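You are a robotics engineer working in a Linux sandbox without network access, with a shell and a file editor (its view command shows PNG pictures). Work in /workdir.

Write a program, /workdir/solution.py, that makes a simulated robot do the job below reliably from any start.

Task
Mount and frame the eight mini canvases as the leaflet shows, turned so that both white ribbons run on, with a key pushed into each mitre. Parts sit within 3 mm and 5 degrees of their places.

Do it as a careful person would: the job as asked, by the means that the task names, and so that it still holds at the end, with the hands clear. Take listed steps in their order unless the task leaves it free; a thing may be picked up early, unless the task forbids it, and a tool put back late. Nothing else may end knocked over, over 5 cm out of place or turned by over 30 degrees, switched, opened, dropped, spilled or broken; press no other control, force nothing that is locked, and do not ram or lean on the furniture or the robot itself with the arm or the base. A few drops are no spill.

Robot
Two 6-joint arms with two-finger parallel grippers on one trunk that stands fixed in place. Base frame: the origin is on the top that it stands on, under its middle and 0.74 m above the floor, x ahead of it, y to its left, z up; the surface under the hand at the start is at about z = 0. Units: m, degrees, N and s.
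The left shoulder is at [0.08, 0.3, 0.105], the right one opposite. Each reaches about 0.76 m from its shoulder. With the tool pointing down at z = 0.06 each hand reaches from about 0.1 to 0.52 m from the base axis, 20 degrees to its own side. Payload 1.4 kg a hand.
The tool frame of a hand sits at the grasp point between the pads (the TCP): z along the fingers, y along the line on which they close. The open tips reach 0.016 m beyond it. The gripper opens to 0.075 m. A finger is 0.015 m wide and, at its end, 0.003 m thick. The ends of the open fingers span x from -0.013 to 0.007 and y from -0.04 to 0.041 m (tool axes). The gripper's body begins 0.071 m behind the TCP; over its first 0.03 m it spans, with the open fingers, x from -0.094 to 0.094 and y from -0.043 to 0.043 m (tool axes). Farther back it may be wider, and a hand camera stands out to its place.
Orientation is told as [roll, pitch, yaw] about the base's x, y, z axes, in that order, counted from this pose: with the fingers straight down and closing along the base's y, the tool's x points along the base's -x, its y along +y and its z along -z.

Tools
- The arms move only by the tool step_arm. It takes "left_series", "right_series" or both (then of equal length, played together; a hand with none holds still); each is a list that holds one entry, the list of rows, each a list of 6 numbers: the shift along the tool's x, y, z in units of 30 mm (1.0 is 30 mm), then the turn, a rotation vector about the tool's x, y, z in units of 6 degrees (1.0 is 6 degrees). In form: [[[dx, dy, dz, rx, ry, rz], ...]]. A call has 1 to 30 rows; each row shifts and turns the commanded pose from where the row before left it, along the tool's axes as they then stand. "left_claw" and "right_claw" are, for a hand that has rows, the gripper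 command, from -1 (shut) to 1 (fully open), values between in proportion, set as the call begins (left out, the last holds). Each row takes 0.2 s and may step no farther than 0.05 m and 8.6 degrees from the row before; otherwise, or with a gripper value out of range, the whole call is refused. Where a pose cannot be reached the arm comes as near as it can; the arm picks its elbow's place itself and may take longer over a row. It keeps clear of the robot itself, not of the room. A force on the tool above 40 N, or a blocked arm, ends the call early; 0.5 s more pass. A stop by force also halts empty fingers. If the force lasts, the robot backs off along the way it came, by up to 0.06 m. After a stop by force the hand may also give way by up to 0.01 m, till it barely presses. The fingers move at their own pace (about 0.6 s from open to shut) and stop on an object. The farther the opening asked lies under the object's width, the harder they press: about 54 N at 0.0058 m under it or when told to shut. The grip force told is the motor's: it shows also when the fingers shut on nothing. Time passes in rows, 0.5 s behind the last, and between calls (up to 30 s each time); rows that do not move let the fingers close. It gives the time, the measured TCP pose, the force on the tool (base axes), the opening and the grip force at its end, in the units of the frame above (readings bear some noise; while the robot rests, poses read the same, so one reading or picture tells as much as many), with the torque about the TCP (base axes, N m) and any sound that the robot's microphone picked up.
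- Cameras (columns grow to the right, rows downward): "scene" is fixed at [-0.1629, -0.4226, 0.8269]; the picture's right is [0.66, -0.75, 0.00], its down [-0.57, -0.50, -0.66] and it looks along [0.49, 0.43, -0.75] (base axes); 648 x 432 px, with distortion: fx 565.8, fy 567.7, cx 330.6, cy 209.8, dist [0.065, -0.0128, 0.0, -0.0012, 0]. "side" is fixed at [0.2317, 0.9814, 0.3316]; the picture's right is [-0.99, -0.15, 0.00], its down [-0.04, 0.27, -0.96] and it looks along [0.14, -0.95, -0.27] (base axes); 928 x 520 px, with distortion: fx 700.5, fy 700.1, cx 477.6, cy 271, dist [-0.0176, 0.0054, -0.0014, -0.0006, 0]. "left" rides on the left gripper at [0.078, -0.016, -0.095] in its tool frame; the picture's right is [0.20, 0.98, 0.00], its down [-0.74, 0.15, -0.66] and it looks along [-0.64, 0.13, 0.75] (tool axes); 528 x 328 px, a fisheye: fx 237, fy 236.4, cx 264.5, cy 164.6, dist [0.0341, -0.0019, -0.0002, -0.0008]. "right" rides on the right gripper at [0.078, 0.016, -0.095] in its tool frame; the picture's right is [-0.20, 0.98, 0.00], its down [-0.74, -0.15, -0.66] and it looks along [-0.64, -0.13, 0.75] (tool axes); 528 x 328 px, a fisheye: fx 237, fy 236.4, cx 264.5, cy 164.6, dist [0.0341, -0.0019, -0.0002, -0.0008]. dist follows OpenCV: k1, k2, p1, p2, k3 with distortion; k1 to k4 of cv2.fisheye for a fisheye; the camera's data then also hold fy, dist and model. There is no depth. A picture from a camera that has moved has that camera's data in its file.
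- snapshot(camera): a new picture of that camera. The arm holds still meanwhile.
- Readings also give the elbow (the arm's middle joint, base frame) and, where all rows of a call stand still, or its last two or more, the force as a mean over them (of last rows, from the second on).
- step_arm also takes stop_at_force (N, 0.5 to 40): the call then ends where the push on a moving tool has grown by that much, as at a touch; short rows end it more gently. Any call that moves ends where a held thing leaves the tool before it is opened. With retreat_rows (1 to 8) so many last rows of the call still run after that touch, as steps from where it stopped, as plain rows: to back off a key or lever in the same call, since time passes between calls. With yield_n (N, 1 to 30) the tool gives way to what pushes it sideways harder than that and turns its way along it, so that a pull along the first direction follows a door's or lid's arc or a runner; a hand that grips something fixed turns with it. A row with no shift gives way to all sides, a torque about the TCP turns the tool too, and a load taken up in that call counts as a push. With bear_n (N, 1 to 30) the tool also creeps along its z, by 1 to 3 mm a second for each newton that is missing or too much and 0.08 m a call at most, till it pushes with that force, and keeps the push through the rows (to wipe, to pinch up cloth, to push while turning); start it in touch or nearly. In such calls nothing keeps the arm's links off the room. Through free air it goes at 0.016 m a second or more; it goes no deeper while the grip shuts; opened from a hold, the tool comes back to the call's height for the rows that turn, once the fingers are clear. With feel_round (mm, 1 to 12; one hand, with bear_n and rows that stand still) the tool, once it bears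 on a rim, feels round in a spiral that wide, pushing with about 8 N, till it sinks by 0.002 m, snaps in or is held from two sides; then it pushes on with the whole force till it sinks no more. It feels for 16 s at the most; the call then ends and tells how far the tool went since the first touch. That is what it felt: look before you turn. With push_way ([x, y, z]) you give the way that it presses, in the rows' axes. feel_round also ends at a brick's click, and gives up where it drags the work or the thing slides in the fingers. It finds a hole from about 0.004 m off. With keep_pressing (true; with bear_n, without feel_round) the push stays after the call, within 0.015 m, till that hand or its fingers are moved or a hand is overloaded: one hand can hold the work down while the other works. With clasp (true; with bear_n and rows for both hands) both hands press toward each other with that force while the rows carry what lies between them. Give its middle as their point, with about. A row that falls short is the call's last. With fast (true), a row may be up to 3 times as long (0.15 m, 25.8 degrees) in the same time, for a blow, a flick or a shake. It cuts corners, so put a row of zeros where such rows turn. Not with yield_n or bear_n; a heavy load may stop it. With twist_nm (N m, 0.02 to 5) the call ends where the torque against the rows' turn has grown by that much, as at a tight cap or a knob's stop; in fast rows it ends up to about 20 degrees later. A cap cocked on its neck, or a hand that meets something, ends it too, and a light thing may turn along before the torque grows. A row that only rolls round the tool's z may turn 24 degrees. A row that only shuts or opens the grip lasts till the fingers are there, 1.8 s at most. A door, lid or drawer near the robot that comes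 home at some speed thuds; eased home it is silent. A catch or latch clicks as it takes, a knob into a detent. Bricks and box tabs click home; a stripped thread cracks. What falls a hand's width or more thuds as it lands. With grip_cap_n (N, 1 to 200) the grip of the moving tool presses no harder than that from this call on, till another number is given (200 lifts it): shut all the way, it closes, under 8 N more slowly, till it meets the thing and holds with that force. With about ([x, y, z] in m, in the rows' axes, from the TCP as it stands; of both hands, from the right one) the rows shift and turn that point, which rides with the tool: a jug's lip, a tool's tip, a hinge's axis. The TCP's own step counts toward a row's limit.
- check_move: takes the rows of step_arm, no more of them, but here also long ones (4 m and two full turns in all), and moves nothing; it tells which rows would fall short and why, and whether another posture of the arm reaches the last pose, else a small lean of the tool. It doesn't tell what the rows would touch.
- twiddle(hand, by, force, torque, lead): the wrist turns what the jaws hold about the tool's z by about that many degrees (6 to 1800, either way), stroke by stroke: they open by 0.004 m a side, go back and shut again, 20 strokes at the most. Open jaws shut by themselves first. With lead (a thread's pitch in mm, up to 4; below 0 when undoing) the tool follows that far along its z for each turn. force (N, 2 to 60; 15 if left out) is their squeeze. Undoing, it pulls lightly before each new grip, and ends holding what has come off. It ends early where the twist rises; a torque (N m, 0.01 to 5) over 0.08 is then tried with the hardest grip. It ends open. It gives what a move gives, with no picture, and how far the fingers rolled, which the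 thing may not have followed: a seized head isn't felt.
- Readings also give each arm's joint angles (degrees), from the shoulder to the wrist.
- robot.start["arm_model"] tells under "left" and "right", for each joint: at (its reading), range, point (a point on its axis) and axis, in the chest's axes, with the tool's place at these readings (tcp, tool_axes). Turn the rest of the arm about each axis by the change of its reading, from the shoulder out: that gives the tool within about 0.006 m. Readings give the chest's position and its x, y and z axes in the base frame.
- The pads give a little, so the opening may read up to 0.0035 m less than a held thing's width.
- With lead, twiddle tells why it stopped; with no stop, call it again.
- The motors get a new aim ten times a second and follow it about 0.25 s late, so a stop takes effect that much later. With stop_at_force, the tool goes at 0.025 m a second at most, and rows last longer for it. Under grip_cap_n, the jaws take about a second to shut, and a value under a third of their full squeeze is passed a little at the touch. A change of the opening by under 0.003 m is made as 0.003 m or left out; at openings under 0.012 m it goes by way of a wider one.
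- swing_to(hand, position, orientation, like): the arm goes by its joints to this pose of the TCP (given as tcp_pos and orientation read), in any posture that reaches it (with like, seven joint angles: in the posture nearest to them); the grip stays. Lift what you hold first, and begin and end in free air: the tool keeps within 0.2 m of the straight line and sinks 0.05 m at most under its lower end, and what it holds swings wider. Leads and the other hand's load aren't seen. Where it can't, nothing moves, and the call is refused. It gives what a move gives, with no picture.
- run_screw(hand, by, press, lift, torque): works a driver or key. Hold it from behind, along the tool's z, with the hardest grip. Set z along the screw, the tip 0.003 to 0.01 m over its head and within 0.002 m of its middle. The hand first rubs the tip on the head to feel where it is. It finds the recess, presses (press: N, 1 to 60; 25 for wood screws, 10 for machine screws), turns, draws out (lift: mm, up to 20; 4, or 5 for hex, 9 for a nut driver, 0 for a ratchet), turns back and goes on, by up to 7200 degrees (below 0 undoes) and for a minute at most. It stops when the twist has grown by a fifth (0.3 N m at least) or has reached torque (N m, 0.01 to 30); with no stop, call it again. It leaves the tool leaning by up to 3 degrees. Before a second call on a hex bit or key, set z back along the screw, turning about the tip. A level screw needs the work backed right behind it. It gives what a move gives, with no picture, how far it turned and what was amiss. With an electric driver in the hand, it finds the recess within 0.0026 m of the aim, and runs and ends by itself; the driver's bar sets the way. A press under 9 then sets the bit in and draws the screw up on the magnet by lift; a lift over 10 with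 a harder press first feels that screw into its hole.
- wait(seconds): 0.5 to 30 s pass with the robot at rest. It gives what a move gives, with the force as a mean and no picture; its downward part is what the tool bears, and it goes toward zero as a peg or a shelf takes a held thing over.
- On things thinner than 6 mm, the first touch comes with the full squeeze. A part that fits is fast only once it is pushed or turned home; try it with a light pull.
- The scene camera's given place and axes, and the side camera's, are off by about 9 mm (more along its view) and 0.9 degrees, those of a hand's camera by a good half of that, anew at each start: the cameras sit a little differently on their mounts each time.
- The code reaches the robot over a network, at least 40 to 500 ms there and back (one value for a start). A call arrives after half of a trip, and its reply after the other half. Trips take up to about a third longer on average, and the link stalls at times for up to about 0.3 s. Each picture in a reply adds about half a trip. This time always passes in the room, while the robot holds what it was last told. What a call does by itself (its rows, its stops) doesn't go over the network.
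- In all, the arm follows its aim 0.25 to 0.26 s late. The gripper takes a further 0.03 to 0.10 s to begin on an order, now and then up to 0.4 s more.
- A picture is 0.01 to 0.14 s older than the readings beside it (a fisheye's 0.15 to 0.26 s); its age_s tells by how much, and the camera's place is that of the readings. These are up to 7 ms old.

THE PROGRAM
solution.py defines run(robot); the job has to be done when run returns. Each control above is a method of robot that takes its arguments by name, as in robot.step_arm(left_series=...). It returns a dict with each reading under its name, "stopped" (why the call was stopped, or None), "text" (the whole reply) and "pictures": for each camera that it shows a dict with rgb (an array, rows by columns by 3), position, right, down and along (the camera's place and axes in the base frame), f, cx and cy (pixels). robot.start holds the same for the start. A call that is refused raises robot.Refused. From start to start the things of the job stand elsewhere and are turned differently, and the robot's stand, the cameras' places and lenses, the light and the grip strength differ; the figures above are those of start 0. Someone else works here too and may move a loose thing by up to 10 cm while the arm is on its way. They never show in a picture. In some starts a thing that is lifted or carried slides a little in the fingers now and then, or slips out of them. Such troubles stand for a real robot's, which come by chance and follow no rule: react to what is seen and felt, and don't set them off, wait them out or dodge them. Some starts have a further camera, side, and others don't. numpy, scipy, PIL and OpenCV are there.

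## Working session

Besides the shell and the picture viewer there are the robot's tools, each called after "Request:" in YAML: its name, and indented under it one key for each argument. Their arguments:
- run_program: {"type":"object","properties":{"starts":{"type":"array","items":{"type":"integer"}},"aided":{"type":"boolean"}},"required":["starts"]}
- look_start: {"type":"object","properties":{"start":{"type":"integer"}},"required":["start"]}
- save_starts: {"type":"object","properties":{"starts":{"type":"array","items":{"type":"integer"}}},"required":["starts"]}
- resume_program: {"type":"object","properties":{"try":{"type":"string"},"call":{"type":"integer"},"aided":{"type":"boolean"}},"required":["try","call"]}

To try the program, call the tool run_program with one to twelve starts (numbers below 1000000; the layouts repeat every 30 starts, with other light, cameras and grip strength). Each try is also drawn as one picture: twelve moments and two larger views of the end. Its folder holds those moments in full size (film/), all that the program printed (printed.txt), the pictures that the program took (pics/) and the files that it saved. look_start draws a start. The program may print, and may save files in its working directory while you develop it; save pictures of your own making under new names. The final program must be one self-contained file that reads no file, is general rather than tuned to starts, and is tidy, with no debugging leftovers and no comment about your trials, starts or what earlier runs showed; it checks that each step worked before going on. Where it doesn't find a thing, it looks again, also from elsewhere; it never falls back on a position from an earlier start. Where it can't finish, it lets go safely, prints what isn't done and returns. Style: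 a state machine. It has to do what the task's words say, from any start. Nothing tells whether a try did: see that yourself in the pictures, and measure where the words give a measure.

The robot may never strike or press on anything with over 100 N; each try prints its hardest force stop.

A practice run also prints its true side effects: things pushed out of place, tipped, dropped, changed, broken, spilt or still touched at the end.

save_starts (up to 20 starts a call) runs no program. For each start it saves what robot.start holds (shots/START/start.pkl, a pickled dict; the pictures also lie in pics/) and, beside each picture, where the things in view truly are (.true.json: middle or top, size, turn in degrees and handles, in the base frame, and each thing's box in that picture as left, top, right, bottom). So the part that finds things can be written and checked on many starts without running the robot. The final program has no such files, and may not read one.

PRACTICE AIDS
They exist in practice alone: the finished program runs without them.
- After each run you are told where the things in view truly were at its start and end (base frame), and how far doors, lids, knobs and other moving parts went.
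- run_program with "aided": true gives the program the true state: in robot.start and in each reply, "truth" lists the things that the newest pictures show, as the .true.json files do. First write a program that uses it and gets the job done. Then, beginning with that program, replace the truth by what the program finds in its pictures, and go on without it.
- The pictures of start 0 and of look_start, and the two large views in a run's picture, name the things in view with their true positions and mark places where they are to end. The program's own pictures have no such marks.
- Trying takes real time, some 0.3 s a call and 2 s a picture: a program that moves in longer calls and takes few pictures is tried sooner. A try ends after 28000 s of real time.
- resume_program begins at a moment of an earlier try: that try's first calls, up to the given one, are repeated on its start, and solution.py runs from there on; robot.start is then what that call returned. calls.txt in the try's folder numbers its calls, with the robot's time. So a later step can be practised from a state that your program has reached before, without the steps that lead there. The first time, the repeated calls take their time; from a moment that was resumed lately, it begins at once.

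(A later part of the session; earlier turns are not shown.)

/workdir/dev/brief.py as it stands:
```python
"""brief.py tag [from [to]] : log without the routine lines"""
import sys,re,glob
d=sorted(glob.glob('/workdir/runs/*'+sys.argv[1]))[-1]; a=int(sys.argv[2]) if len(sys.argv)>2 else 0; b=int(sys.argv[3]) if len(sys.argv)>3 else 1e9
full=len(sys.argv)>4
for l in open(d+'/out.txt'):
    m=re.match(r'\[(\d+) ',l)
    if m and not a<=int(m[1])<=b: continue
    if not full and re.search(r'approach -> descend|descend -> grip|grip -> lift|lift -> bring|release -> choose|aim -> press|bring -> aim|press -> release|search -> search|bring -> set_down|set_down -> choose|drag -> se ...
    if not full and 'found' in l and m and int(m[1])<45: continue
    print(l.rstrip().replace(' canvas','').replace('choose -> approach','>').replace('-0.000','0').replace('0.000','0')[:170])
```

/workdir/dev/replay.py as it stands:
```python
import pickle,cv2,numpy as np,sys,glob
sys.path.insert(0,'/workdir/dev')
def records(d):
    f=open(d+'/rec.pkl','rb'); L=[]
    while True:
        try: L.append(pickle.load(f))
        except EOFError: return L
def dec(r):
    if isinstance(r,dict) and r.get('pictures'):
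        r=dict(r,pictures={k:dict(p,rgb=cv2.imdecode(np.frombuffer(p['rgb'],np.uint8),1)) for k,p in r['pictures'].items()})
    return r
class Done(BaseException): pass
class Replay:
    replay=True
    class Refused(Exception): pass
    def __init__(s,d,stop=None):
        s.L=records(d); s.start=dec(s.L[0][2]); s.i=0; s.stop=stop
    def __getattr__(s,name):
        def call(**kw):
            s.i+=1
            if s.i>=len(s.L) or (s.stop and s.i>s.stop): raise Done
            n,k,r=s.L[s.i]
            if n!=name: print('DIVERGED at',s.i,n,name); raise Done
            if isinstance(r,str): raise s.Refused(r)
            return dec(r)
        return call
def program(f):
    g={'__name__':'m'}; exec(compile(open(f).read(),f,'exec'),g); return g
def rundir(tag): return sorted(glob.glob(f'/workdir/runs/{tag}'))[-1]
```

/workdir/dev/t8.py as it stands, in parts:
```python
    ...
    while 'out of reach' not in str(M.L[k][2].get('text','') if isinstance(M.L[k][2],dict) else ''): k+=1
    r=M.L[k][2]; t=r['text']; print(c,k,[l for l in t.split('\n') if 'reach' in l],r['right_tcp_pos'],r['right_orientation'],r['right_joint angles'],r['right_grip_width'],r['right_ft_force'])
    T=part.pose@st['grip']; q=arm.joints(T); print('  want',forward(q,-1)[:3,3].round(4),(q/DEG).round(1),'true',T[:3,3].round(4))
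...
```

```bash
cd /workdir && python dev/brief.py 019_start65 380; echo ======; python dev/brief.py 019_start87 400
```

```text
[396 630s] > key (0.295 -0.124 0 y77 t0) right cost 0.01 pitch 0 seat (0.242 -0.181 0.028 y45 t0) sb0
[423 667s] press -> aim [-0.80  1.88 16.58  0.12 -0.55  0.55] m1 n0 [ 0.4  0.7 -2.1]
[443 690s] > key (0.126 -0.136 0 y109 t0) right cost 0.02 pitch 0 seat (0.400 -0.182 0.028 y135 t0) sb0
[466 721s] > key (0.126 -0.348 0 y-61 t0) right cost 0.33 pitch 20 DRAG (0.161 -0.368 0 y-61 t0) sb0
[473 740s]    LOST key False
[478 748s]    found key (0.128 -0.348 0 y-66 t0)
[478 748s] > key (0.128 -0.348 0 y-66 t0) right cost 0.33 pitch 20 DRAG (0.168 -0.348 0 y-66 t0) sb0
[485 765s]    LOST key False
[486 765s]    found key (0.129 -0.349 0 y115 t0)
[486 765s] > key (0.129 -0.349 0 y115 t0) right cost 0.33 pitch 20 DRAG (0.169 -0.349 0 y115 t0) sb0
[493 778s]    LOST key False
[494 778s]    found key (0.131 -0.350 0 y115 t0)
[494 778s] > key (0.131 -0.350 0 y115 t0) right cost 0.32 pitch 20 DRAG (0.171 -0.350 0 y115 t0) sb0
[501 792s]    LOST key False
[508 805s]    found key (0.152 -0.345 0 y107 t0)
[508 805s] > key (0.152 -0.345 0 y107 t0) right cost 1.20 pitch 10 STAGE (0.137 -0.495 0 y95 t0) sb1
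[517 820s] descend -> search [ 10.74  -0.85 -48.44   0.08   0.28   0.28]
[517 820s] > key (0.152 -0.346 0 y106 t0) right cost 1.11 pitch 10 STAGE (0.188 -0.162 0 y-99 t0) sb2
[526 833s] grip -> choose 0.0291
[526 833s] > key (0.152 -0.344 0 y107 t0) right cost 1.70 pitch 10 STAGE (0.112 -0.498 0 y33 t0) sb3
[538 849s] descend -> search [ 10.98  -1.48 -51.13   0.29   0.63  -0.19]
[538 849s] > key (0.151 -0.347 -0.001 y104 t0) right cost 1.34 pitch 10 STAGE (0.188 -0.162 0 y-99 t0) sb4
[547 861s] grip -> choose 0.0285
[547 861s] > key (0.151 -0.347 0 y104 t0) right cost 1.41 pitch 20 STAGE (0.137 -0.495 0 y95 t0) sb5
[549 864s]    LOST key False
[549 864s] approach -> search
[568 910s] choose -> search
[570 913s]    found key (0.406 0.162 0.015 y18 t109) fallen
[570 913s] > key (0.406 0.162 0.015 y18 t109) left cost 1.36 pitch 129 STAGE (0.327 -0.042 0.019 y169 t160) sb9
[574 929s]    LOST key False
[574 929s] approach -> search
[595 992s] choose -> None
======
[410 616s] choose -> inspect
[412 622s]    MOVED red (0.292 0.058 0.021 y-89 t4)
[412 622s] inspect -> choose pu0.3/0.4 bl0.4/0.2 te0.4/0.4 gr0.6/0.2 pi0.8/0.2 or0.6/0.3 ye0.5/0.4 sh0.9/0.5 sh0.5/0.5 lo0.5/1.0 lo0.3/0.5
[412 622s] > red (0.290 0.058 0.020 y-90 t5) left cost 0.32 pitch 0 seat (0.289 0.057 0.022 y-90 t0) sb2
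[419 632s] lift -> press
[424 637s] choose -> inspect
[426 640s] inspect -> choose pu0.3/0.3 bl0.3/0.2 te0.3/0.3 gr0.7/0.1 pi0.5/0.2 re0.6/0.3 or0.8/0.2 ye0.4/0.3 sh0.4/0.7 sh0.5/0.8 lo0.7/0.8 lo0.5/1.1
[426 640s] > key (0.468 0.341 0 y27 t0) left cost 0.02 pitch 0 seat (0.242 0.169 0.028 y45 t0) sb0
[447 669s] > key (0.461 -0.323 0 y-29 t0) right cost 0.02 pitch 0 seat (0.241 -0.119 0.028 y135 t0) sb0
[480 713s] > key (0.501 0.261 0 y134 t0) left cost 0.17 pitch 10 seat (0.401 0.169 0.028 y135 t0) sb0
[508 746s] > key (0.642 -0.224 0 y-14 t0) right cost 0.87 pitch 26 DRAG (0.602 -0.224 0 y-14 t0) sb0
[516 766s]    LOST key False
[519 770s]    found key (0.642 -0.226 0 y164 t0)
[519 770s] > key (0.642 -0.226 0 y164 t0) right cost 0.83 pitch 26 DRAG (0.602 -0.226 0 y164 t0) sb0
[526 785s]    LOST key False
[529 788s]    found key (0.642 -0.225 0 y161 t0)
[529 788s] > key (0.642 -0.225 0 y161 t0) right cost 0.87 pitch 30 DRAG (0.602 -0.225 0 y161 t0) sb0
[531 792s]    LOST key False
[531 792s] approach -> search
[533 795s]    found key (0.642 -0.226 0 y-19 t0)
[533 795s] > key (0.642 -0.226 0 y-19 t0) right cost 0.76 pitch 26 DRAG (0.602 -0.226 0 y-19 t0) sb1
[535 798s]    LOST key False
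[535 798s] approach -> search
[537 801s]    found key (0.642 -0.226 0 y162 t0)
[537 801s] > key (0.642 -0.226 0 y162 t0) right cost 0.77 pitch 26 DRAG (0.602 -0.226 0 y162 t0) sb2
[539 804s]    LOST key False
[539 804s] approach -> search
[541 808s]    found key (0.641 -0.227 0 y-19 t0)
[541 808s] > key (0.641 -0.227 0 y-19 t0) right cost 0.74 pitch 26 DRAG (0.601 -0.227 0 y-19 t0) sb3
[548 821s]    LOST key False
[551 824s]    found key (0.641 -0.227 0 y158 t0)
[551 824s] > key (0.641 -0.227 0 y158 t0) right cost 0.81 pitch 30 DRAG (0.601 -0.227 0 y158 t0) sb3
[553 828s]    LOST key False
[553 828s] approach -> search
[555 832s]    found key (0.642 -0.227 0 y-22 t0)
[555 832s] > key (0.642 -0.227 0 y-22 t0) right cost 0.81 pitch 30 DRAG (0.602 -0.227 0 y-22 t0) sb4
[557 837s]    LOST key False
[557 837s] approach -> search
[559 840s]    found key (0.642 -0.226 0 y158 t0)
[559 840s] > key (0.642 -0.226 0 y158 t0) right cost 0.83 pitch 30 DRAG (0.602 -0.226 0 y158 t0) sb5
[561 843s]    LOST key False
[561 843s] approach -> search
[567 854s]    found key (0.643 -0.226 0 y-22 t0)
[567 854s] > key (0.643 -0.226 0 y-22 t0) right cost 0.84 pitch 30 DRAG (0.603 -0.226 0 y-22 t0) sb6
[569 856s]    LOST key False
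[569 856s] approach -> search
[571 864s]    found key (0.640 -0.225 0 y-22 t0)
[571 864s] > key (0.640 -0.225 0 y-22 t0) right cost 0.80 pitch 30 DRAG (0.600 -0.225 0 y-22 t0) sb7
[573 871s]    LOST key False
[573 871s] approach -> search
[576 880s]    found key (0.640 -0.225 0 y-21 t0)
[576 880s] > key (0.640 -0.225 0 y-21 t0) right cost 0.80 pitch 30 DRAG (0.600 -0.225 0 y-21 t0) sb8
[579 890s]    LOST key False
[579 890s] approach -> search
[581 897s]    found key (0.642 -0.226 0 y-22 t0)
[581 897s] > key (0.642 -0.226 0 y-22 t0) right cost 0.83 pitch 30 DRAG (0.602 -0.226 0 y-22 t0) sb9
[583 904s]    LOST key False
[583 904s] approach -> search
[587 910s]    found key (0.644 -0.227 0 y159 t0)
[587 910s] choose -> None
```

```bash
cd /workdir && python dev/brief.py 019_start67 380; echo ======; python dev/brief.py 019_start63 370; echo =====;  python dev/brief.py 019_start62 480 | head -60
```

```text
[380 568s] press -> aim [-0.08 -0.46 25.29 -0.91  1.62 -0.11] m1 n0 [ 0.6 -0.1 -2.6]
[396 584s] > long bar (0.521 -0.316 0 y90 t0) right cost 0.14 pitch 13 DRAG (0.501 -0.282 0 y90 t0) sb0
[403 600s]    LOST long bar False
[421 632s] choose -> search
[431 652s]    found long bar (0.520 -0.315 0 y90 t0)
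[431 652s] > long bar (0.520 -0.315 0 y90 t0) right cost 0.14 pitch 13 DRAG (0.480 -0.315 0 y90 t0) sb3
[439 670s]    LOST long bar False
[459 716s] choose -> search
[463 724s]    found long bar (0.519 -0.314 0 y90 t0)
[463 724s] > long bar (0.519 -0.314 0 y90 t0) right cost 0.14 pitch 13 DRAG (0.484 -0.294 0 y90 t0) sb6
[471 743s]    LOST long bar False
[472 743s]    found long bar (0.518 -0.314 0 y90 t0) fallen
[472 743s] > long bar (0.518 -0.314 0 y90 t0) right cost 0.13 pitch 13 DRAG (0.483 -0.294 0 y90 t0) sb6
[479 755s]    LOST long bar False
[480 755s]    found long bar (0.516 -0.313 0 y-90 t0) fallen
[480 755s] > long bar (0.516 -0.313 0 y-90 t0) right cost 0.13 pitch 13 DRAG (0.476 -0.313 0 y-90 t0) sb7
[487 768s]    LOST long bar False
[488 768s]    found long bar (0.516 -0.314 0 y90 t1) fallen
[488 768s] > long bar (0.516 -0.314 0 y90 t1) right cost 0.14 pitch 13 DRAG (0.476 -0.314 0 y90 t1) sb8
[495 781s]    LOST long bar False
[496 781s]    found long bar (0.515 -0.316 0.001 y90 t1) fallen
[496 781s] > long bar (0.515 -0.316 0.001 y90 t1) right cost 0.14 pitch 13 DRAG (0.475 -0.316 0.001 y90 t1) sb9
[504 801s]    LOST long bar False
[505 801s]    found long bar (0.514 -0.313 0 y90 t0) fallen
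[505 801s] choose -> None
======
[378 648s] choose -> inspect
[380 652s] inspect -> choose pu0.6/0.3 bl0.6/0.2 te0.6/0.2 gr0.6/0.2 pi0.7/0.4 re0.8/0.3 or0.8/0.2 ye0.5/0.1 sh0.6/0.2 sh0.7/0.3
[380 652s] > long bar (0.471 0.175 0 y-90 t1) left cost 0.05 pitch 0 seat (0.244 0.176 0.014 y90 t0) sb0
[391 670s] !! bring Interrupted stopped in row 8 (left hand): the held thing left the tool; the commanded pose is now the measured one
[391 670s]    LOST long bar True
[391 670s] recover -> search
[393 674s]    found long bar (0.428 0.159 0.031 y64 t7) fallen
[393 674s] > long bar (0.516 0.161 0 y90 t0) left cost 0.93 pitch 20 seat (0.244 0.176 0.014 y90 t0) sb0
[413 706s]    MOVED long bar held [-17.77  -0.30  32.38 175.21   0.79 -39.95]
[415 709s]    MOVED long bar held [-15.95  -0.37  33.38 173.58   1.12 -46.73]
[417 712s]    MOVED long bar held [-13.86  -0.44  34.13 171.64   1.36 -53.90]
[419 716s]    MOVED long bar held [ -11.67   -0.55   34.62 -169.20   -1.71   61.12]
[420 718s] press -> aim [-0.02 -1.75 24.54 -0.51 -3.58 -0.36] m1 n0 [ 0.7 -0.6 -4.5]
[438 738s] > long bar (0.428 0.160 0.031 y64 t8) right cost 1.95 pitch 28 STAGE (0.177 0.028 0 y106 t0) sb1
[441 750s]    LOST long bar False
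[441 750s] approach -> search
[444 760s]    found long bar (0.444 0.137 0.022 y-110 t14) fallen
[444 760s] > long bar (0.444 0.137 0.022 y-110 t14) left cost 0.10 pitch 0 seat (0.409 0.175 0.014 y-90 t0) sb2
[446 764s]    LOST long bar False
[446 764s] approach -> search
[450 773s]    found long bar (0.435 0.139 0.024 y-110 t18) fallen
[450 773s] > long bar (0.435 0.139 0.024 y-110 t18) right cost 2.18 pitch 36 STAGE (0.140 -0.005 0 y-94 t0) sb3
[461 799s] descend -> search [ 16.00  -3.06 -32.93  -0.66   2.72   1.27]
[461 799s] > long bar (0.435 0.139 0.023 y-110 t19) right cost 2.39 pitch 36 STAGE (0.242 -0.068 0 y-167 t0) sb4
[471 815s] descend -> search [ -9.97  12.71 -30.52  -0.54   1.65   0.70]
[471 815s] > long bar (0.434 0.139 0.023 y-110 t19) right cost 2.22 pitch 43 STAGE (0.242 -0.068 0 y-167 t0) sb5
[481 831s] descend -> search [-10.61  12.15 -27.69  -0.18   1.97   0.82]
[481 831s] > long bar (0.434 0.140 0.023 y-110 t20) right cost 2.55 pitch 36 STAGE (0.242 -0.068 0 y-167 t0) sb6
[491 848s] descend -> search [-13.61  11.59 -30.63  -0.10   1.15   0.56]
[491 848s] > long bar (0.434 0.139 0.023 y-110 t19) right cost 2.66 pitch 43 STAGE (0.242 -0.068 0 y-167 t0) sb7
[501 863s] descend -> search [-10.94  10.49 -28.16  -0.10   1.85   1.23]
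[501 863s] > long bar (0.434 0.140 0.023 y-110 t19) right cost 2.65 pitch 43 STAGE (0.205 -0.124 0 y177 t0) sb8
[511 879s] descend -> search [-25.22  16.32 -35.09   0.08  -0.01  -0.24]
[511 879s] > long bar (0.433 0.138 0.023 y-110 t20) right cost 2.67 pitch 48 STAGE (0.242 -0.068 0 y-167 t0) sb9
[516 890s] descend -> search [-15.66   9.95 -31.69  -0.35   1.44   1.23]
[516 890s] choose -> None
=====
[485 943s] descend -> search [ 12.76  -3.13 -47.59  -0.13   1.59   0.67]
[485 943s] > key (0.464 -0.329 0 y-167 t0) right cost 0.02 pitch 0 seat (0.242 0.018 0.028 y45 t0) sb0
[520 1005s] > key (0.291 0.135 0 y37 t0) right cost 0.43 pitch 10 seat (0.399 -0.271 0.028 y45 t0) sb1
[522 1009s]    LOST key False
[522 1009s] approach -> search
[542 1067s] > key (0.342 0.138 0 y125 t0) left cost 0.48 pitch 0 seat (0.400 0.017 0.028 y-45 t0) sb1
[553 1089s] descend -> search [ 10.80  -3.57 -54.30   0.68   1.09   0.61]
[553 1089s] > key (0.341 0.138 -0.001 y125 t1) left cost 0.56 pitch 0 seat (0.400 0.017 0.028 y135 t0) sb2
[563 1110s] descend -> search [-11.53   5.90 -53.41  -1.15  -0.98   0.76]
[563 1110s] > key (0.341 0.137 0 y125 t0) left cost 0.61 pitch 10 seat (0.400 0.017 0.028 y135 t0) sb3
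[573 1126s] descend -> search [ -2.02   8.39 -55.44  -1.28  -1.18   0.65]
[573 1126s] > key (0.341 0.137 0 y125 t1) left cost 0.59 pitch 0 seat (0.400 0.017 0.028 y135 t0) sb4
[583 1143s] descend -> search [-10.18   6.48 -52.80  -0.97  -0.95   0.48]
[583 1143s] > key (0.341 0.137 0 y125 t0) right cost 0.68 pitch 20 seat (0.400 0.017 0.028 y135 t0) sb5
[612 1192s] choose -> search
[639 1281s] choose -> search
[655 1325s]    found key (0.445 0.427 0.007 y17 t37) fallen
[655 1325s] > key (0.445 0.427 0.007 y17 t37) left cost 1.69 pitch 20 STAGE (0.108 -0.131 0 y-83 t0) sb8
[657 1330s]    LOST key False
[657 1330s] approach -> search
[674 1383s] choose -> search
[704 1479s]    found key (0.295 0.139 -0.006 y35 t26) fallen
[704 1479s] choose -> None
```

```bash
cd /workdir && (cd dev; export OMP_NUM_THREADS=1 OPENBLAS_NUM_THREADS=1; cp -r ../src /tmp/src_019; nohup python snap.py ../runs/019_start6[12357] > /tmp/snap1.log 2>&1 &) ; grep -h "long bar" runs/019_start61/out.txt | cut -c1-170 | head -20; echo; grep -h "long bar" runs/019_start73/out.txt | cut -c1-170 | head -20; cat dev/snap.py dev/fv.py
```

```text
[19 48s]    found long bar (0.469 -0.116 -0.000 y-90 t0) 
[19 48s]    found long bar (0.517 -0.125 -0.000 y90 t0) 
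[284 446s] choose -> approach long bar (0.469 -0.116 -0.000 y-90 t1) right cost 0.10 pitch 0 seat (0.238 -0.123 0.014 y90 t0) sb0 
[293 465s] bring -> aim long bar (0.237 -0.125 0.051 y89 t0) right cost 0.00 pitch 0 seat (0.238 -0.123 0.014 y90 t0) sb0 
[309 482s]    MOVED long bar (0.237 -0.125 0.017 y89 t2) 
[309 482s] choose -> approach long bar (0.517 -0.125 -0.000 y90 t0) right cost 0.79 pitch 20 seat (0.238 -0.123 0.014 y90 t0) sb0 
[320 498s]    LOST long bar True
[322 502s]    found long bar (0.508 -0.124 0.001 y-100 t0) 
[322 502s] choose -> approach long bar (0.508 -0.124 0.001 y-100 t0) right cost 0.45 pitch 10 seat (0.403 -0.124 0.014 y-90 t0) sb1 
[335 520s] bring -> aim long bar (0.402 -0.126 0.051 y-91 t1) right cost 0.05 pitch 10 seat (0.403 -0.124 0.014 y-90 t0) sb1 
[353 540s] choose -> approach long bar (0.238 -0.123 0.014 y90 t1) right cost 0.81 pitch 0 seat (0.238 -0.123 0.014 y90 t0) sb2 

[27 71s]    found long bar (0.513 -0.139 -0.001 y87 t0) 
[27 71s]    found long bar (0.458 -0.105 -0.000 y-89 t0) 
[352 621s] choose -> approach long bar (0.457 -0.104 -0.000 y-88 t1) right cost 0.09 pitch 0 seat (0.399 -0.125 0.014 y-91 t0) sb0 
[364 644s] bring -> aim long bar (0.399 -0.125 0.053 y-91 t1) right cost 0.02 pitch 0 seat (0.399 -0.125 0.014 y-91 t0) sb0 
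[378 661s] choose -> approach long bar (0.512 -0.138 -0.000 y88 t0) right cost 0.44 pitch 10 seat (0.234 -0.122 0.014 y89 t0) sb0 
[391 680s]    LOST long bar True
[393 684s]    found long bar (0.477 -0.102 -0.000 y-93 t0) 
[393 684s] choose -> approach long bar (0.477 -0.102 -0.000 y-93 t0) right cost 0.52 pitch 10 seat (0.235 -0.122 0.014 y89 t0) sb1 
[405 709s] bring -> aim long bar (0.234 -0.121 0.054 y89 t0) right cost 0.00 pitch 10 seat (0.235 -0.122 0.014 y89 t0) sb1 
"""snap.py rundir... : replays a run with its own program; stores the whole scene before each picture is used (rundir/snaps.pkl)"""
from replay import *
import io,contextlib
def snaps(d):
    g=program(d+'/solution.py'); R=Replay(d); out={}; old=g['Scene'].snapshot; J=[]
    oi=g['Job'].__init__
    def init(s,r): oi(s,r); J.append(s)
    g['Job'].__init__=init
    def snap(self,arm):
        import inspect
        r=old(self,arm); st=[f.function for f in inspect.stack(0)[1:6] if f.function not in('f','<module>','run','_main')]
        A=lambda a:{k:np.copy(v) if isinstance(v,np.ndarray) else v for k,v in vars(a).items() if k not in('robot','belief','load')}
        j=J[0]
        out[R.i]=dict(stack=st,arm=arm.name,arms=[A(a) for a in self.arms],cov=self.belief.covariance.astype(np.float64).copy(),board=self.board.pose,leaf=self.leaflet_places,
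            parts=[(p.pose,p.seat,p.holder and p.holder.name) for p in self.parts],part=j.part and self.parts.index(j.part),grip=j.carry and j.carry.grip,seat=j.carry and j.carry.seat,misses=j.misses)
        return r
    g['Scene'].snapshot=snap
    with contextlib.redirect_stdout(io.StringIO()):
        try: g['run'](R)
        except Done: pass
    pickle.dump(out,open(d+'/snaps.pkl','wb')); return out
class Moments:
    def __init__(s,g,tag):
        s.g=g; s.d=rundir(tag); s.L=records(s.d); s.S=pickle.load(open(s.d+'/snaps.pkl','rb'))
        class R: start=dec(s.L[0][2])
        if len(R.start['pictures'])<2: R.start=program(s.d+'/solution.py')['_START']
        s.R=R
    def at(s,c):
        g=s.g; st=s.S[c]; sc=g['Scene'](s.R); sc.belief.covariance=st['cov'].copy(); sc.board.pose=st['board']; sc.leaflet_places=st['leaf']
        arms={a.name:a for a in sc.arms}
        for a,v in zip(sc.arms,st['arms']): vars(a).update({k:np.copy(x) if isinstance(x,np.ndarray) else x for k,x in v.items()})
        for p,(T,seat,h) in zip(sc.parts,st['parts']):
            p.pose,p.seat,p.holder=T,seat,arms.get(h)
            if h: arms[h].load=p
        arm=arms[st['arm']]; pic=g['Picture'](list(dec(s.L[c][2])['pictures'].values())[0]); pic.pose=arm.camera()
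        return sc,arm,pic,None if st['part'] is None else sc.parts[st['part']],st
if __name__=='__main__':
    for t in sys.argv[1:]: print(t,len(snaps(rundir(t))))
"""fv.py ncols scale w h tag:call[:partname]... : fit of the part in hand/at hand, cropped round it"""
from snap import *
from vis import *
g=load(); globals().update(g)
Ms={}; ims=[]; w,h=int(sys.argv[3]),int(sys.argv[4])
for a in sys.argv[5:]:
    tag,c,*nm=a.split(':'); c=int(c); M=Ms[tag]=Ms.get(tag) or Moments(g,tag)
    while c not in M.S: c+=1
    sc,arm,pic,part,st=M.at(c)
    bodies=sc.nearby(arm) if nm==['all'] else [part]
    _,fit=sc.match(arm,pic,bodies); u=pic.pixels(apply(part.place(),[(0,0,.008)]))[0]
    x0,y0=max(0,int(u[0]-w/2)),max(0,int(u[1]-h/2))
    ims.append(draw(pic.rgb,[] if nm==['raw'] else dots(fit),float(sys.argv[2]),(x0,y0,x0+w,y0+h),text=a.split('_')[1]+' %.2f'%fit.shares[bodies.index(part)]))
tile(ims,int(sys.argv[1]),'/workdir/v/a.png')
```

```bash
cd /workdir && python dev/brief.py 019_start61 300 365 f; echo; python dev/brief.py 019_start73 375 430 f; grep -c "left the tool" runs/01[2-9]*/out.txt | grep -v ":0"; grep -h -B3 "left the tool" runs/01[2-9]*/out.txt | cut -c1-150 | grep -v "descend"
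```

```text
[304 475s] aim -> press [-0.72  0.40 12.11  0.81  1.55 -0.03] m0 n3 [-0.6 -0.7  0.4]
[306 478s] press -> release [ 0.08  0.24  0.12 -0.20  0.26 -0.05] m0 n0 [1.1 3.4 3.9]
[309 482s]    MOVED long bar (0.237 -0.125 0.017 y89 t2)
[309 482s] release -> choose [-1.44  0.90  3.68 -0.59  1.49 -0.21] m0 n0 [-0.2  0.6 -1.3]
[309 482s] > long bar (0.517 -0.125 0 y90 t0) right cost 0.79 pitch 20 seat (0.238 -0.123 0.014 y90 t0) sb0
[311 487s] approach -> descend [  2.98   1.05 -51.69  -0.05   0.17  -0.14]
[315 491s] descend -> grip [-0.25 -0.65 -0.23  0.12 -0.26 -0.00]
[316 493s] grip -> lift 0.0255
[318 495s] lift -> bring
[320 498s] !! bring Interrupted stopped in row 5 (right hand): the held thing left the tool; the commanded pose is now the measured one
[320 498s]    LOST long bar True
[320 498s] recover -> search
[322 502s]    found long bar (0.508 -0.124 0.001 y-100 t0)
[322 502s] search -> search missing
[322 502s] > long bar (0.508 -0.124 0.001 y-100 t0) right cost 0.45 pitch 10 seat (0.403 -0.124 0.014 y-90 t0) sb1
[324 507s] approach -> descend [ -1.14   0.06 -50.73   0.56  -0.00  -0.44]
[330 513s] descend -> grip [-0.32  1.85  1.12 -0.11 -0.05 -0.03]
[331 515s] grip -> lift 0.0255
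[333 517s] lift -> bring
[335 520s] bring -> aim long bar (0.402 -0.126 0.051 y-91 t1) right cost 0.05 pitch 10 seat (0.403 -0.124 0.014 y-90 t0) sb1
[348 534s] aim -> press [ 0.31 -0.21 11.90 -0.65 -0.35  0.01] m0 n4 [-0.1  0.1 -0.6]
[350 536s] press -> release [ 0.33 -0.10  0.58 -0.12 -0.31  0.04] m0 n0 [2.1 1.2 7.1]
[353 540s] release -> choose [ 0.27 -0.03  0.63 -0.03 -0.31  0.06] m0 n0 [ 0.3  0.  -1. ]
[353 540s] > long bar (0.238 -0.123 0.014 y90 t1) right cost 0.81 pitch 0 seat (0.238 -0.123 0.014 y90 t0) sb2
[355 543s] approach -> descend [  3.46   7.07 -48.84   3.30  -0.56  -0.05]
[359 548s] descend -> grip [-0.62  0.39  0.49 -0.11 -0.06 -0.15]
[360 549s] grip -> lift 0.0255
[360 549s] lift -> press
[362 551s] press -> release [-0.81  0.20  0.54 -0.03  0.32 -0.19] m0 n0 [2.8 3.1 3. ]
[365 555s] release -> choose [-0.81  0.01  0.50 -0.01  0.27 -0.19] m0 n0 [ 0.8  0.  -1.7]
[365 555s] choose -> inspect

[375 657s] press -> release [ 0.18 -0.14 -0.12  0.18  0.17 -0.14] m0 n0 [1.3 0.4 7.7]
[378 661s] release -> choose [ 0.29  0.09 -0.29  0.48  0.04 -0.15] m0 n0 [-0.2 -0.3 -2.1]
[378 661s] > long bar (0.512 -0.138 0 y88 t0) right cost 0.44 pitch 10 seat (0.234 -0.122 0.014 y89 t0) sb0
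[380 665s] approach -> descend [ -1.97   2.49 -52.16   0.17   0.31  -0.08]
[386 672s] descend -> grip [-0.21 -0.97 -1.16  0.15 -0.17 -0.06]
[387 674s] grip -> lift 0.0253
[389 676s] lift -> bring
[391 680s] !! bring Interrupted stopped in row 8 (right hand): the held thing left the tool; the commanded pose is now the measured one
[391 680s]    LOST long bar True
[391 680s] recover -> search
[393 684s]    found long bar (0.477 -0.102 0 y-93 t0)
[393 684s] search -> search missing
[393 684s] > long bar (0.477 -0.102 0 y-93 t0) right cost 0.52 pitch 10 seat (0.235 -0.122 0.014 y89 t0) sb1
[396 693s] approach -> descend [  2.14  -1.19 -51.81  -0.29  -0.24  -0.64]
[400 698s] descend -> grip [ 1.78 -0.15 -1.42 -0.20  0.03 -0.21]
[401 700s] grip -> lift 0.0253
[403 702s] lift -> bring
[405 709s] bring -> aim long bar (0.234 -0.121 0.054 y89 t0) right cost 0.00 pitch 10 seat (0.235 -0.122 0.014 y89 t0) sb1
[412 717s] aim -> press [-0.20 -0.50 20.02 -0.08  0.46  0.02] m0 n1 [-1.5 -2.5  6.5]
[415 722s] press -> aim [ 0.35 -1.67 25.79 -0.37  0.59  0.03] m1 n0 [ 0.4 -0.2 -3. ]
[422 729s] aim -> press [-0.31 -0.96 19.93 -0.11  0.46  0.01] m1 n1 [-2.6 -2.1  7.2]
[425 733s] press -> aim [-0.50 -2.15 26.15 -0.47  0.24 -0.08] m2 n0 [ 0.   0.8 -3.1]
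runs/016_start13/out.txt:1
runs/019_start61/out.txt:1
runs/019_start62/out.txt:2
runs/019_start63/out.txt:2
runs/019_start73/out.txt:1
[395 664s] grip -> lift 0.0255 
[397 666s] lift -> bring  
[399 670s] !! bring Interrupted stopped in row 7 (right hand): the held thing left the tool; the commanded pose is now the measured one
--
[316 493s] grip -> lift 0.0255 
[318 495s] lift -> bring  
[320 498s] !! bring Interrupted stopped in row 5 (right hand): the held thing left the tool; the commanded pose is now the measured one
--
[301 600s] grip -> lift 0.0252 
[303 604s] !! lift Interrupted stopped in row 7 (right hand): the held thing left the tool; the commanded pose is now the measured one
--
[310 616s] grip -> lift 0.0252 
[312 619s] !! lift Interrupted stopped in row 6 (right hand): the held thing left the tool; the commanded pose is now the measured one
--
[338 582s] grip -> lift 0.0253 
[340 585s] !! lift Interrupted stopped in row 7 (left hand): the held thing left the tool; the commanded pose is now the measured one
--
[387 664s] grip -> lift 0.0255 
[389 666s] lift -> bring  
[391 670s] !! bring Interrupted stopped in row 8 (left hand): the held thing left the tool; the commanded pose is now the measured one
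--
[387 674s] grip -> lift 0.0253 
[389 676s] lift -> bring  
[391 680s] !! bring Interrupted stopped in row 8 (right hand): the held thing left the tool; the commanded pose is now the measured one
```

View /workdir/runs/019_start61/film.png

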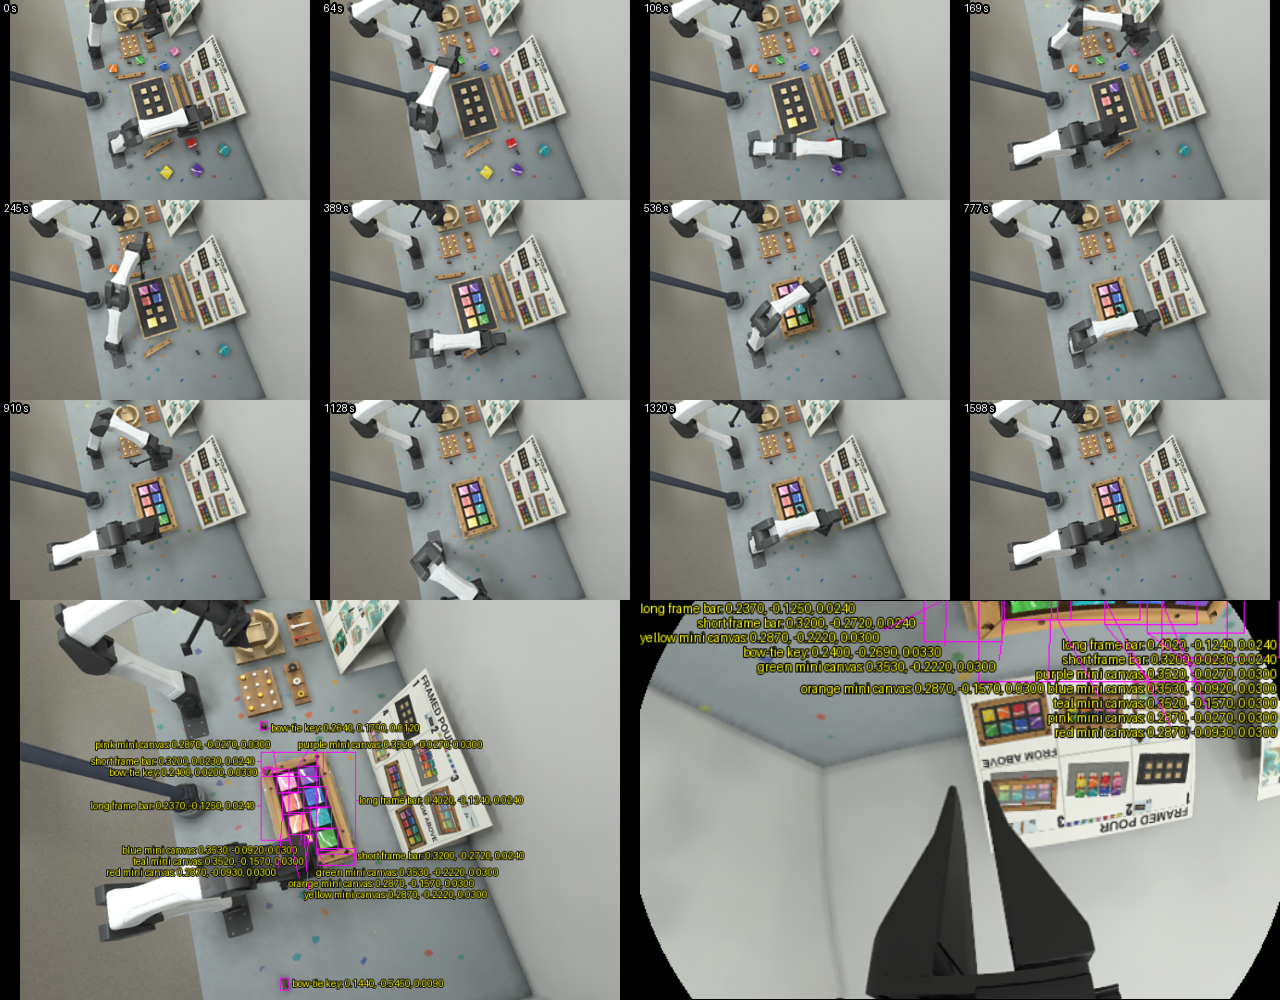

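```bash
cd /workdir && cat > dev/drops.py <<'E'
from replay import *
for tag in sys.argv[1:]:
    L=records(rundir(tag))
    for i,(n,kw,r) in enumerate(L):
        if isinstance(r,dict) and r.get('stopped') and 'left the tool' in r['stopped']:
            side='left' if 'left_series' in kw else 'right'
            print(tag,i)
            for k in range(i-4,i+2):
                n,kw,r=L[k]
                if n=='snapshot': continue
                print('  ',k,n,len(kw.get(side+'_series',[[]])[0]),r['time_s'],r[side+'_tcp_pos'],r[side+'_orientation'],r[side+'_ft_force'],r[side+'_grip_width'],r[side+'_gripper_force'],[x for x in r if 'sound' in x or 'mic' in x], r.get('sound'))
            print('   ',L[i][2]['text'][:330].replace('\n',' | '))
E
cd dev && python drops.py 016_start13 019_start61 019_start62 019_start63 019_start73 | cut -c1-330; cd ..; python dev/brief.py 016_start13 350 410; python dev/brief.py 019_start62 280 345; python dev/brief.py 019_start63 320 380
```

```text
016_start13 398
   395 step_arm 3 664.2 [0.4596, -0.1258, 0.0235] [-0.9, -3.1, 91.0] [0.4, 0.4, 0.5] 0.0255 55.7 [] None
   396 step_arm 8 666.4 [0.4588, -0.1277, 0.0721] [-0.8, -3.1, 90.9] [0.1, -1.4, -3.4] 0.0255 55.7 [] None
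   398 step_arm 7 669.1 [0.3981, -0.1482, 0.0791] [-0.4, -3.6, 88.3] [0.7, 0.1, 0.5] 0.0 42.9 [] None
   399 swing_to 0 669.9 [0.3984, -0.1486, 0.0791] [-0.4, -3.5, 88.2] [0.0, 0.0, 0.7] 0.0 43.3 [] None
    time_s: 669.1 | left_tcp_pos: [0.2783, 0.2994, 0.2596] | left_orientation: [0.0, -39.6, -0.2] | left_ft_force: [-0.5, 0.3, -0.7] | left_moment: [0.0, 0.03, -0.02] | left_grip_width: 0.0323 | left_gripper_force: 0.0 | left_joint angles: [0.2, -29.8, 0.0, 100.2, 70.1, 90.0, 0.0] | left_elbow: [-0.051, 0.2999, 0.3341] | right_t
019_start61 319
   316 step_arm 3 492.8 [0.5192, -0.1524, 0.0258] [-0.8, -22.1, 91.6] [-1.2, -0.6, 0.3] 0.0255 56.2 [] None
   317 step_arm 9 495.2 [0.5177, -0.1527, 0.0708] [-0.4, -22.0, 91.4] [-5.5, -0.8, -2.0] 0.0255 55.8 [] None
   319 step_arm 18 497.6 [0.4432, -0.1301, 0.104] [0.0, -21.8, 91.3] [-0.5, 0.7, 0.1] 0.0 27.8 [] None
   320 swing_to 0 498.4 [0.4432, -0.1302, 0.1039] [0.0, -21.8, 91.3] [0.6, 0.1, 0.5] 0.0 27.3 [] None
    time_s: 497.6 | left_tcp_pos: [0.2766, 0.3008, 0.2583] | left_orientation: [0.5, -39.8, 0.0] | left_ft_force: [0.3, 0.2, -0.1] | left_moment: [-0.01, 0.0, -0.02] | left_grip_width: 0.0323 | left_gripper_force: 0.1 | left_joint angles: [0.1, -30.5, 0.0, 101.0, 69.8, 90.5, 0.0] | left_elbow: [-0.0541, 0.2999, 0.332] | right_tc
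019_start62 302
   299 step_arm 3 598.0 [0.2568, 0.1122, 0.0314] [-1.3, 11.2, -175.7] [-0.4, 1.2, 1.3] 0.0423 0.1 [] None
   301 step_arm 3 600.3 [0.257, 0.1125, 0.0316] [-1.4, 11.3, -175.7] [0.4, -0.4, 0.5] 0.0252 55.9 [] None
   302 step_arm 7 602.4 [0.2582, 0.1115, 0.0828] [-1.5, 11.3, -175.8] [-0.3, -1.0, -3.0] 0.0 42.6 [] None
   303 swing_to 0 603.5 [0.2575, 0.1123, 0.0836] [-1.6, 11.4, -175.7] [0.6, 1.2, 0.9] 0.0 42.9 [] None
    time_s: 602.4 | left_tcp_pos: [0.2762, 0.301, 0.2593] | left_orientation: [0.3, -39.8, 0.3] | left_ft_force: [1.1, 0.2, 0.1] | left_moment: [-0.02, 0.05, -0.01] | left_grip_width: 0.0122 | left_gripper_force: 0.1 | left_joint angles: [0.2, -30.5, 0.0, 100.6, 70.0, 90.7, 0.4] | left_elbow: [-0.0542, 0.3, 0.3329] | right_tcp_p
019_start62 311
   308 step_arm 7 613.7 [0.2559, 0.1196, 0.0324] [-1.1, 11.2, -174.4] [-0.2, 0.2, 1.5] 0.042 0.1 [] None
   310 step_arm 3 616.1 [0.255, 0.12, 0.0326] [-1.1, 11.3, -174.3] [0.1, -0.1, 0.4] 0.0252 55.6 [] None
   311 step_arm 7 618.1 [0.2568, 0.1176, 0.0797] [-1.2, 11.3, -174.4] [0.1, -0.1, -2.3] 0.0 43.3 [] None
   312 swing_to 0 619.3 [0.2563, 0.1176, 0.0792] [-1.1, 11.3, -174.4] [0.5, -0.2, -0.5] 0.0 43.1 [] None
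    time_s: 618.1 | left_tcp_pos: [0.2761, 0.3004, 0.2593] | left_orientation: [0.2, -39.8, 0.3] | left_ft_force: [0.7, -0.3, 1.1] | left_moment: [-0.03, -0.01, 0.02] | left_grip_width: 0.0122 | left_gripper_force: 0.1 | left_joint angles: [0.2, -30.5, 0.0, 100.6, 70.1, 90.5, 0.4] | left_elbow: [-0.0542, 0.3, 0.3329] | right_tcp
019_start63 339
   336 step_arm 8 580.2 [0.3374, 0.3793, 0.024] [-0.9, 2.5, -6.1] [0.0, 0.0, 1.8] 0.0423 0.1 [] None
   338 step_arm 3 582.0 [0.337, 0.3792, 0.0235] [-0.9, 2.7, -6.3] [0.6, -0.9, 0.4] 0.0253 50.0 [] None
   339 step_arm 8 584.0 [0.3373, 0.3786, 0.0732] [-0.8, 2.3, -6.4] [-0.6, 1.0, -1.8] 0.0 38.5 [] None
   340 swing_to 0 584.8 [0.3377, 0.3788, 0.0728] [-0.8, 2.2, -6.4] [0.1, 0.0, -0.1] 0.0 38.8 [] None
    time_s: 584.0 | left_tcp_pos: [0.3373, 0.3786, 0.0732] | left_orientation: [-0.8, 2.3, -6.4] | left_ft_force: [-0.6, 1.0, -1.8] | left_moment: [0.03, -0.08, 0.01] | left_grip_width: 0.0 | left_gripper_force: 38.5 | left_joint angles: [-12.9, 15.8, 0.0, 98.9, 67.7, 90.0, -19.3] | left_elbow: [0.1489, 0.3199, 0.359] | right_tc
019_start63 390
   387 step_arm 3 663.8 [0.463, 0.1472, 0.022] [3.0, 0.0, 86.9] [0.0, 0.4, 1.2] 0.0255 49.7 [] None
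   388 step_arm 8 666.1 [0.4613, 0.1488, 0.0693] [3.7, -0.2, 87.0] [0.6, 0.0, -3.3] 0.0255 49.8 [] None
   390 step_arm 27 669.5 [0.368, 0.1377, 0.0901] [2.1, 2.2, 36.3] [0.9, -0.7, -0.3] 0.0 38.6 [] None
   391 swing_to 0 670.4 [0.368, 0.1378, 0.0901] [2.1, 2.2, 36.3] [-0.2, -1.1, -0.7] 0.0 38.9 [] None
    time_s: 669.5 | left_tcp_pos: [0.368, 0.1377, 0.0901] | left_orientation: [2.1, 2.2, 36.3] | left_ft_force: [0.9, -0.7, -0.3] | left_moment: [0.01, 0.02, -0.04] | left_grip_width: 0.0 | left_gripper_force: 38.6 | left_joint angles: [21.3, 24.6, 0.0, 82.9, 75.4, 89.3, 57.6] | left_elbow: [0.1808, 0.2529, 0.3451] | right_tcp_p
019_start73 390
   387 step_arm 3 673.5 [0.5153, -0.1626, 0.0266] [-0.8, -12.9, 87.1] [1.5, 0.6, 0.4] 0.0253 56.0 [] None
   388 step_arm 9 676.1 [0.5134, -0.1637, 0.0734] [-0.6, -12.9, 87.0] [-8.0, -2.6, -3.7] 0.0253 55.9 [] None
   390 step_arm 17 679.6 [0.373, -0.1214, 0.1119] [-0.5, -13.3, 87.9] [0.1, 0.0, -0.9] 0.0 27.6 [] None
   391 swing_to 0 680.5 [0.373, -0.1214, 0.1119] [-0.5, -13.3, 87.9] [0.7, 0.1, 0.3] 0.0 27.6 [] None
    time_s: 679.6 | left_tcp_pos: [0.2769, 0.3006, 0.2583] | left_orientation: [0.4, -39.3, 0.0] | left_ft_force: [0.1, 0.2, -0.3] | left_moment: [0.01, 0.01, 0.02] | left_grip_width: 0.0122 | left_gripper_force: 0.1 | left_joint angles: [0.1, -30.0, 0.0, 100.5, 70.3, 90.5, 0.1] | left_elbow: [-0.0519, 0.2999, 0.334] | right_tcp
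[359 614s] > short bar (0.313 0.083 0 y-1 t0) left cost 0.04 pitch 0 seat (0.321 0.025 0.014 y-1 t0) sb0
[387 648s] choose -> inspect
[390 655s] inspect -> choose pu0.5/0.5 bl0.8/0.3 te0.6/0.4 gr0.8/0.4 pi0.7/0.2 re0.7/0.4 or0.7/0.4 ye0.5/0.5 sh0.5/0.1 sh0.3/0.2
[390 655s] > long bar (0.458 -0.104 0 y-89 t0) right cost 0.08 pitch 0 seat (0.400 -0.124 0.014 y-91 t0) sb0
[399 670s] !! bring Interrupted stopped in row 7 (right hand): the held thing left the tool; the commanded pose is now the measured one
[399 670s]    LOST long bar True
[399 670s] recover -> search
[294 585s] > short bar (0.260 0.097 0 y0 t0) right cost 0.29 pitch 10 seat (0.320 -0.274 0.014 y180 t0) sb1
[303 604s] !! lift Interrupted stopped in row 7 (right hand): the held thing left the tool; the commanded pose is now the measured one
[303 604s]    LOST short bar True
[303 604s] recover -> search
[305 606s]    found short bar (0.261 0.103 0 y1 t0)
[305 606s] > short bar (0.261 0.103 0 y1 t0) right cost 0.37 pitch 10 seat (0.320 -0.274 0.014 y180 t0) sb2
[312 619s] !! lift Interrupted stopped in row 6 (right hand): the held thing left the tool; the commanded pose is now the measured one
[312 619s]    LOST short bar True
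[312 619s] recover -> search
[314 622s]    found short bar (0.264 0.108 0.001 y-7 t0) fallen
[314 622s] > short bar (0.264 0.108 0.001 y-7 t0) right cost 0.79 pitch 10 seat (0.320 -0.274 0.014 y180 t0) sb3
[340 667s] choose -> inspect
[342 672s] inspect -> choose pu0.6/0.6 bl0.7/0.7 te0.7/0.4 gr0.8/0.3 pi0.7/0.3 re0.8/0.3 or0.5/0.4 ye0.5/0.7 sh0.4/0.2 sh0.2/0.4
[342 672s] > long bar (0.465 -0.127 0 y-90 t0) right cost 0.03 pitch 0 seat (0.238 -0.126 0.014 y90 t0) sb0
[333 574s] > short bar (0.348 0.380 0 y-3 t0) left cost 0.83 pitch 0 STAGE (0.209 0.482 0 y-43 t0) sb0
[340 585s] !! lift Interrupted stopped in row 7 (left hand): the held thing left the tool; the commanded pose is now the measured one
[340 585s]    LOST short bar True
[340 585s] recover -> search
[342 589s]    found short bar (0.351 0.375 0 y0 t0)
[342 589s] > short bar (0.351 0.375 0 y0 t0) left cost 1.15 pitch 0 STAGE (0.209 0.482 0 y-43 t0) sb1
[357 615s] > short bar (0.173 0.489 0 y-24 t0) left cost 0.29 pitch 0 seat (0.325 0.028 0.014 y180 t0) sb1
[378 648s] choose -> inspect
[380 652s] inspect -> choose pu0.6/0.3 bl0.6/0.2 te0.6/0.2 gr0.6/0.2 pi0.7/0.4 re0.8/0.3 or0.8/0.2 ye0.5/0.1 sh0.6/0.2 sh0.7/0.3
[380 652s] > long bar (0.471 0.175 0 y-90 t1) left cost 0.05 pitch 0 seat (0.244 0.176 0.014 y90 t0) sb0
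```

```bash
cd /workdir && cat dev/shots.py; cat /tmp/snap1.log; python dev/brief.py 019_start61 365 700 | head -70
```

```text
"""shots.py rundir ncols scale x0,y0,x1,y1 call..."""
from replay import *
from vis import *
L=records(rundir(sys.argv[1])); crop=[int(v) for v in sys.argv[4].split(',')]; ims=[]
for c in map(int,sys.argv[5:]):
    while L[c][0]!='snapshot': c+=1
    p=list(dec(L[c][2])['pictures'].values())[0]
    ims.append(draw(p['rgb'],[],float(sys.argv[3]),crop,text=str(c)))
tile(ims,int(sys.argv[2]),'/workdir/v/a.png')
[365 555s] choose -> inspect
[367 558s]    MOVED yellow (0.284 -0.222 0.020 y-91 t7)
[367 558s] inspect -> choose pu0.5/0.1 bl0.5/0.5 te0.5/0.2 gr0.5/0.3 pi0.1/0.2 re0.9/0.3 or0.5/0.5 sh0.4/0.1 sh0.6/0.1 lo0.5/0.1 lo0.9/0.2
[367 558s] > yellow (0.284 -0.222 0.020 y-90 t7) right cost 0.71 pitch 0 seat (0.287 -0.221 0.022 y-90 t0) sb2
[375 573s] lift -> press
[380 578s] choose -> inspect
[382 582s] inspect -> choose pu0.5/0.1 bl0.5/0.5 te0.6/0.2 gr0.5/0.2 pi0.1/0.2 re0.8/0.3 or0.4/0.5 ye0.3/0.3 sh0.3/0.3 sh0.6/0.1 lo0.3/0.1 lo0.6/0.5
[382 582s] > key (0.252 0.189 0 y161 t0) left cost 0.02 pitch 0 seat (0.242 0.022 0.028 y-135 t0) sb0
[388 598s] descend -> search [ -9.81  -5.64 -47.22   1.18  -0.61   0.92]
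[388 598s] > key (0.397 0.110 0 y82 t0) left cost 0.04 pitch 0 seat (0.242 0.021 0.028 y45 t0) sb0
[398 613s] descend -> search [  8.64  -5.66 -42.85   0.75   2.01  -0.09]
[398 613s] > key (0.481 -0.445 0 y-74 t0) right cost 0.17 pitch 10 seat (0.398 -0.268 0.028 y-135 t0) sb0
[409 631s] descend -> search [-11.07  -1.34 -50.34   0.22  -0.77  -0.48]
[409 631s] > key (0.253 0.189 0 y162 t0) left cost 0.06 pitch 0 seat (0.242 0.022 0.028 y45 t0) sb1
[412 640s]    LOST key False
[412 640s] approach -> search
[432 691s] > key (0.397 0.110 0.001 y81 t0) left cost 0.08 pitch 0 seat (0.242 0.022 0.028 y45 t0) sb1
[442 705s] descend -> search [  3.02  -6.07 -47.31   0.71   0.76   0.15]
[442 705s] > key (0.481 -0.444 0 y-75 t0) right cost 0.31 pitch 10 seat (0.398 -0.268 0.028 y-135 t0) sb1
[464 735s] press -> aim [-2.81  2.49 20.90  1.21 -0.13  0.60] m1 n0 [ 1.6  0.3 -1.7]
[476 746s] press -> aim [-0.13  1.34 18.80  0.19 -0.21 -0.25] m2 n0 [ 1.2  0.4 -1.8]
[493 762s] press -> bring [-1.05  2.10 45.20  0.71 -0.10  0.17] m3 n0 [ 1.2  0.4 -2.5]
[505 773s] press -> aim [-1.96  0.92 18.44  0.67  0.28  0.07] m4 n0 [ 0.9 -0.1 -2.3]
[515 782s] press -> aim [-4.40  4.72 22.40  0.65  0.51  0.09] m5 n0 [ 0.4  0.5 -0.1]
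[526 793s] press -> bring [-4.42  2.47 45.29  0.47  0.72 -0.32] m6 n0 [ 0.1  0.  -2.5]
[532 805s] > key (0.396 0.110 0.001 y82 t0) left cost 0.21 pitch 0 seat (0.242 0.022 0.028 y45 t0) sb2
[543 824s] descend -> search [  7.63  -4.79 -44.60   0.46   1.48   0.36]
[543 824s] > key (0.160 -0.124 0 y-39 t0) right cost 0.27 pitch 10 seat (0.240 -0.267 0.028 y-45 t0) sb3
[569 858s] > key (0.397 0.110 0.001 y82 t0) left cost 0.61 pitch 10 seat (0.242 0.021 0.028 y45 t0) sb3
[580 876s] descend -> search [ -3.85  -3.94 -45.03   0.47   1.03   0.04]
[580 876s] > key (0.396 0.110 0.001 y81 t0) left cost 0.40 pitch 10 seat (0.242 0.021 0.028 y45 t0) sb4
[590 888s] descend -> search [ -2.74  -4.07 -44.91   0.40   1.05   0.33]
[590 888s] > key (0.396 0.110 0.001 y82 t1) left cost 0.32 pitch 0 seat (0.242 0.021 0.028 y45 t0) sb5
[600 900s] descend -> search [  6.28  -3.81 -44.43   0.41   1.51   0.41]
[600 900s] > key (0.396 0.110 0.001 y82 t1) left cost 0.40 pitch 10 seat (0.242 0.021 0.028 y45 t0) sb6
[610 912s] descend -> search [ -2.78  -3.82 -44.24   0.29   0.88   0.13]
[610 912s] > key (0.396 0.110 0.001 y82 t1) left cost 0.53 pitch 10 seat (0.242 0.022 0.028 y45 t0) sb7
[633 936s] press -> aim [ 0.29 -3.51 18.99 -0.73  0.00 -0.41] m1 n0 [-0.6  0.7 -2.4]
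[655 957s] > key (0.107 -0.406 0 y5 t0) right cost 1.75 pitch 20 STAGE (0.154 -0.115 0 y94 t0) sb0
[671 985s] > key (0.154 -0.114 0 y94 t0) right cost 0.02 pitch 0 seat (0.399 -0.268 0.028 y45 t0) sb0
[673 989s]    MOVED key (0.157 -0.105 0 y68 t0)
[673 989s] approach -> choose [  0.35 -10.83 -52.04   0.21   0.24 -26.05]
[673 989s] > key (0.157 -0.105 0 y68 t0) right cost 0.05 pitch 0 seat (0.399 -0.268 0.028 y45 t0) sb1
```

```bash
cd /workdir/dev && python shots.py 019_start61 3 0.9 0,0,528,328 318 322 324 386 394 396 398 458 462
```

```text
(no output)
```

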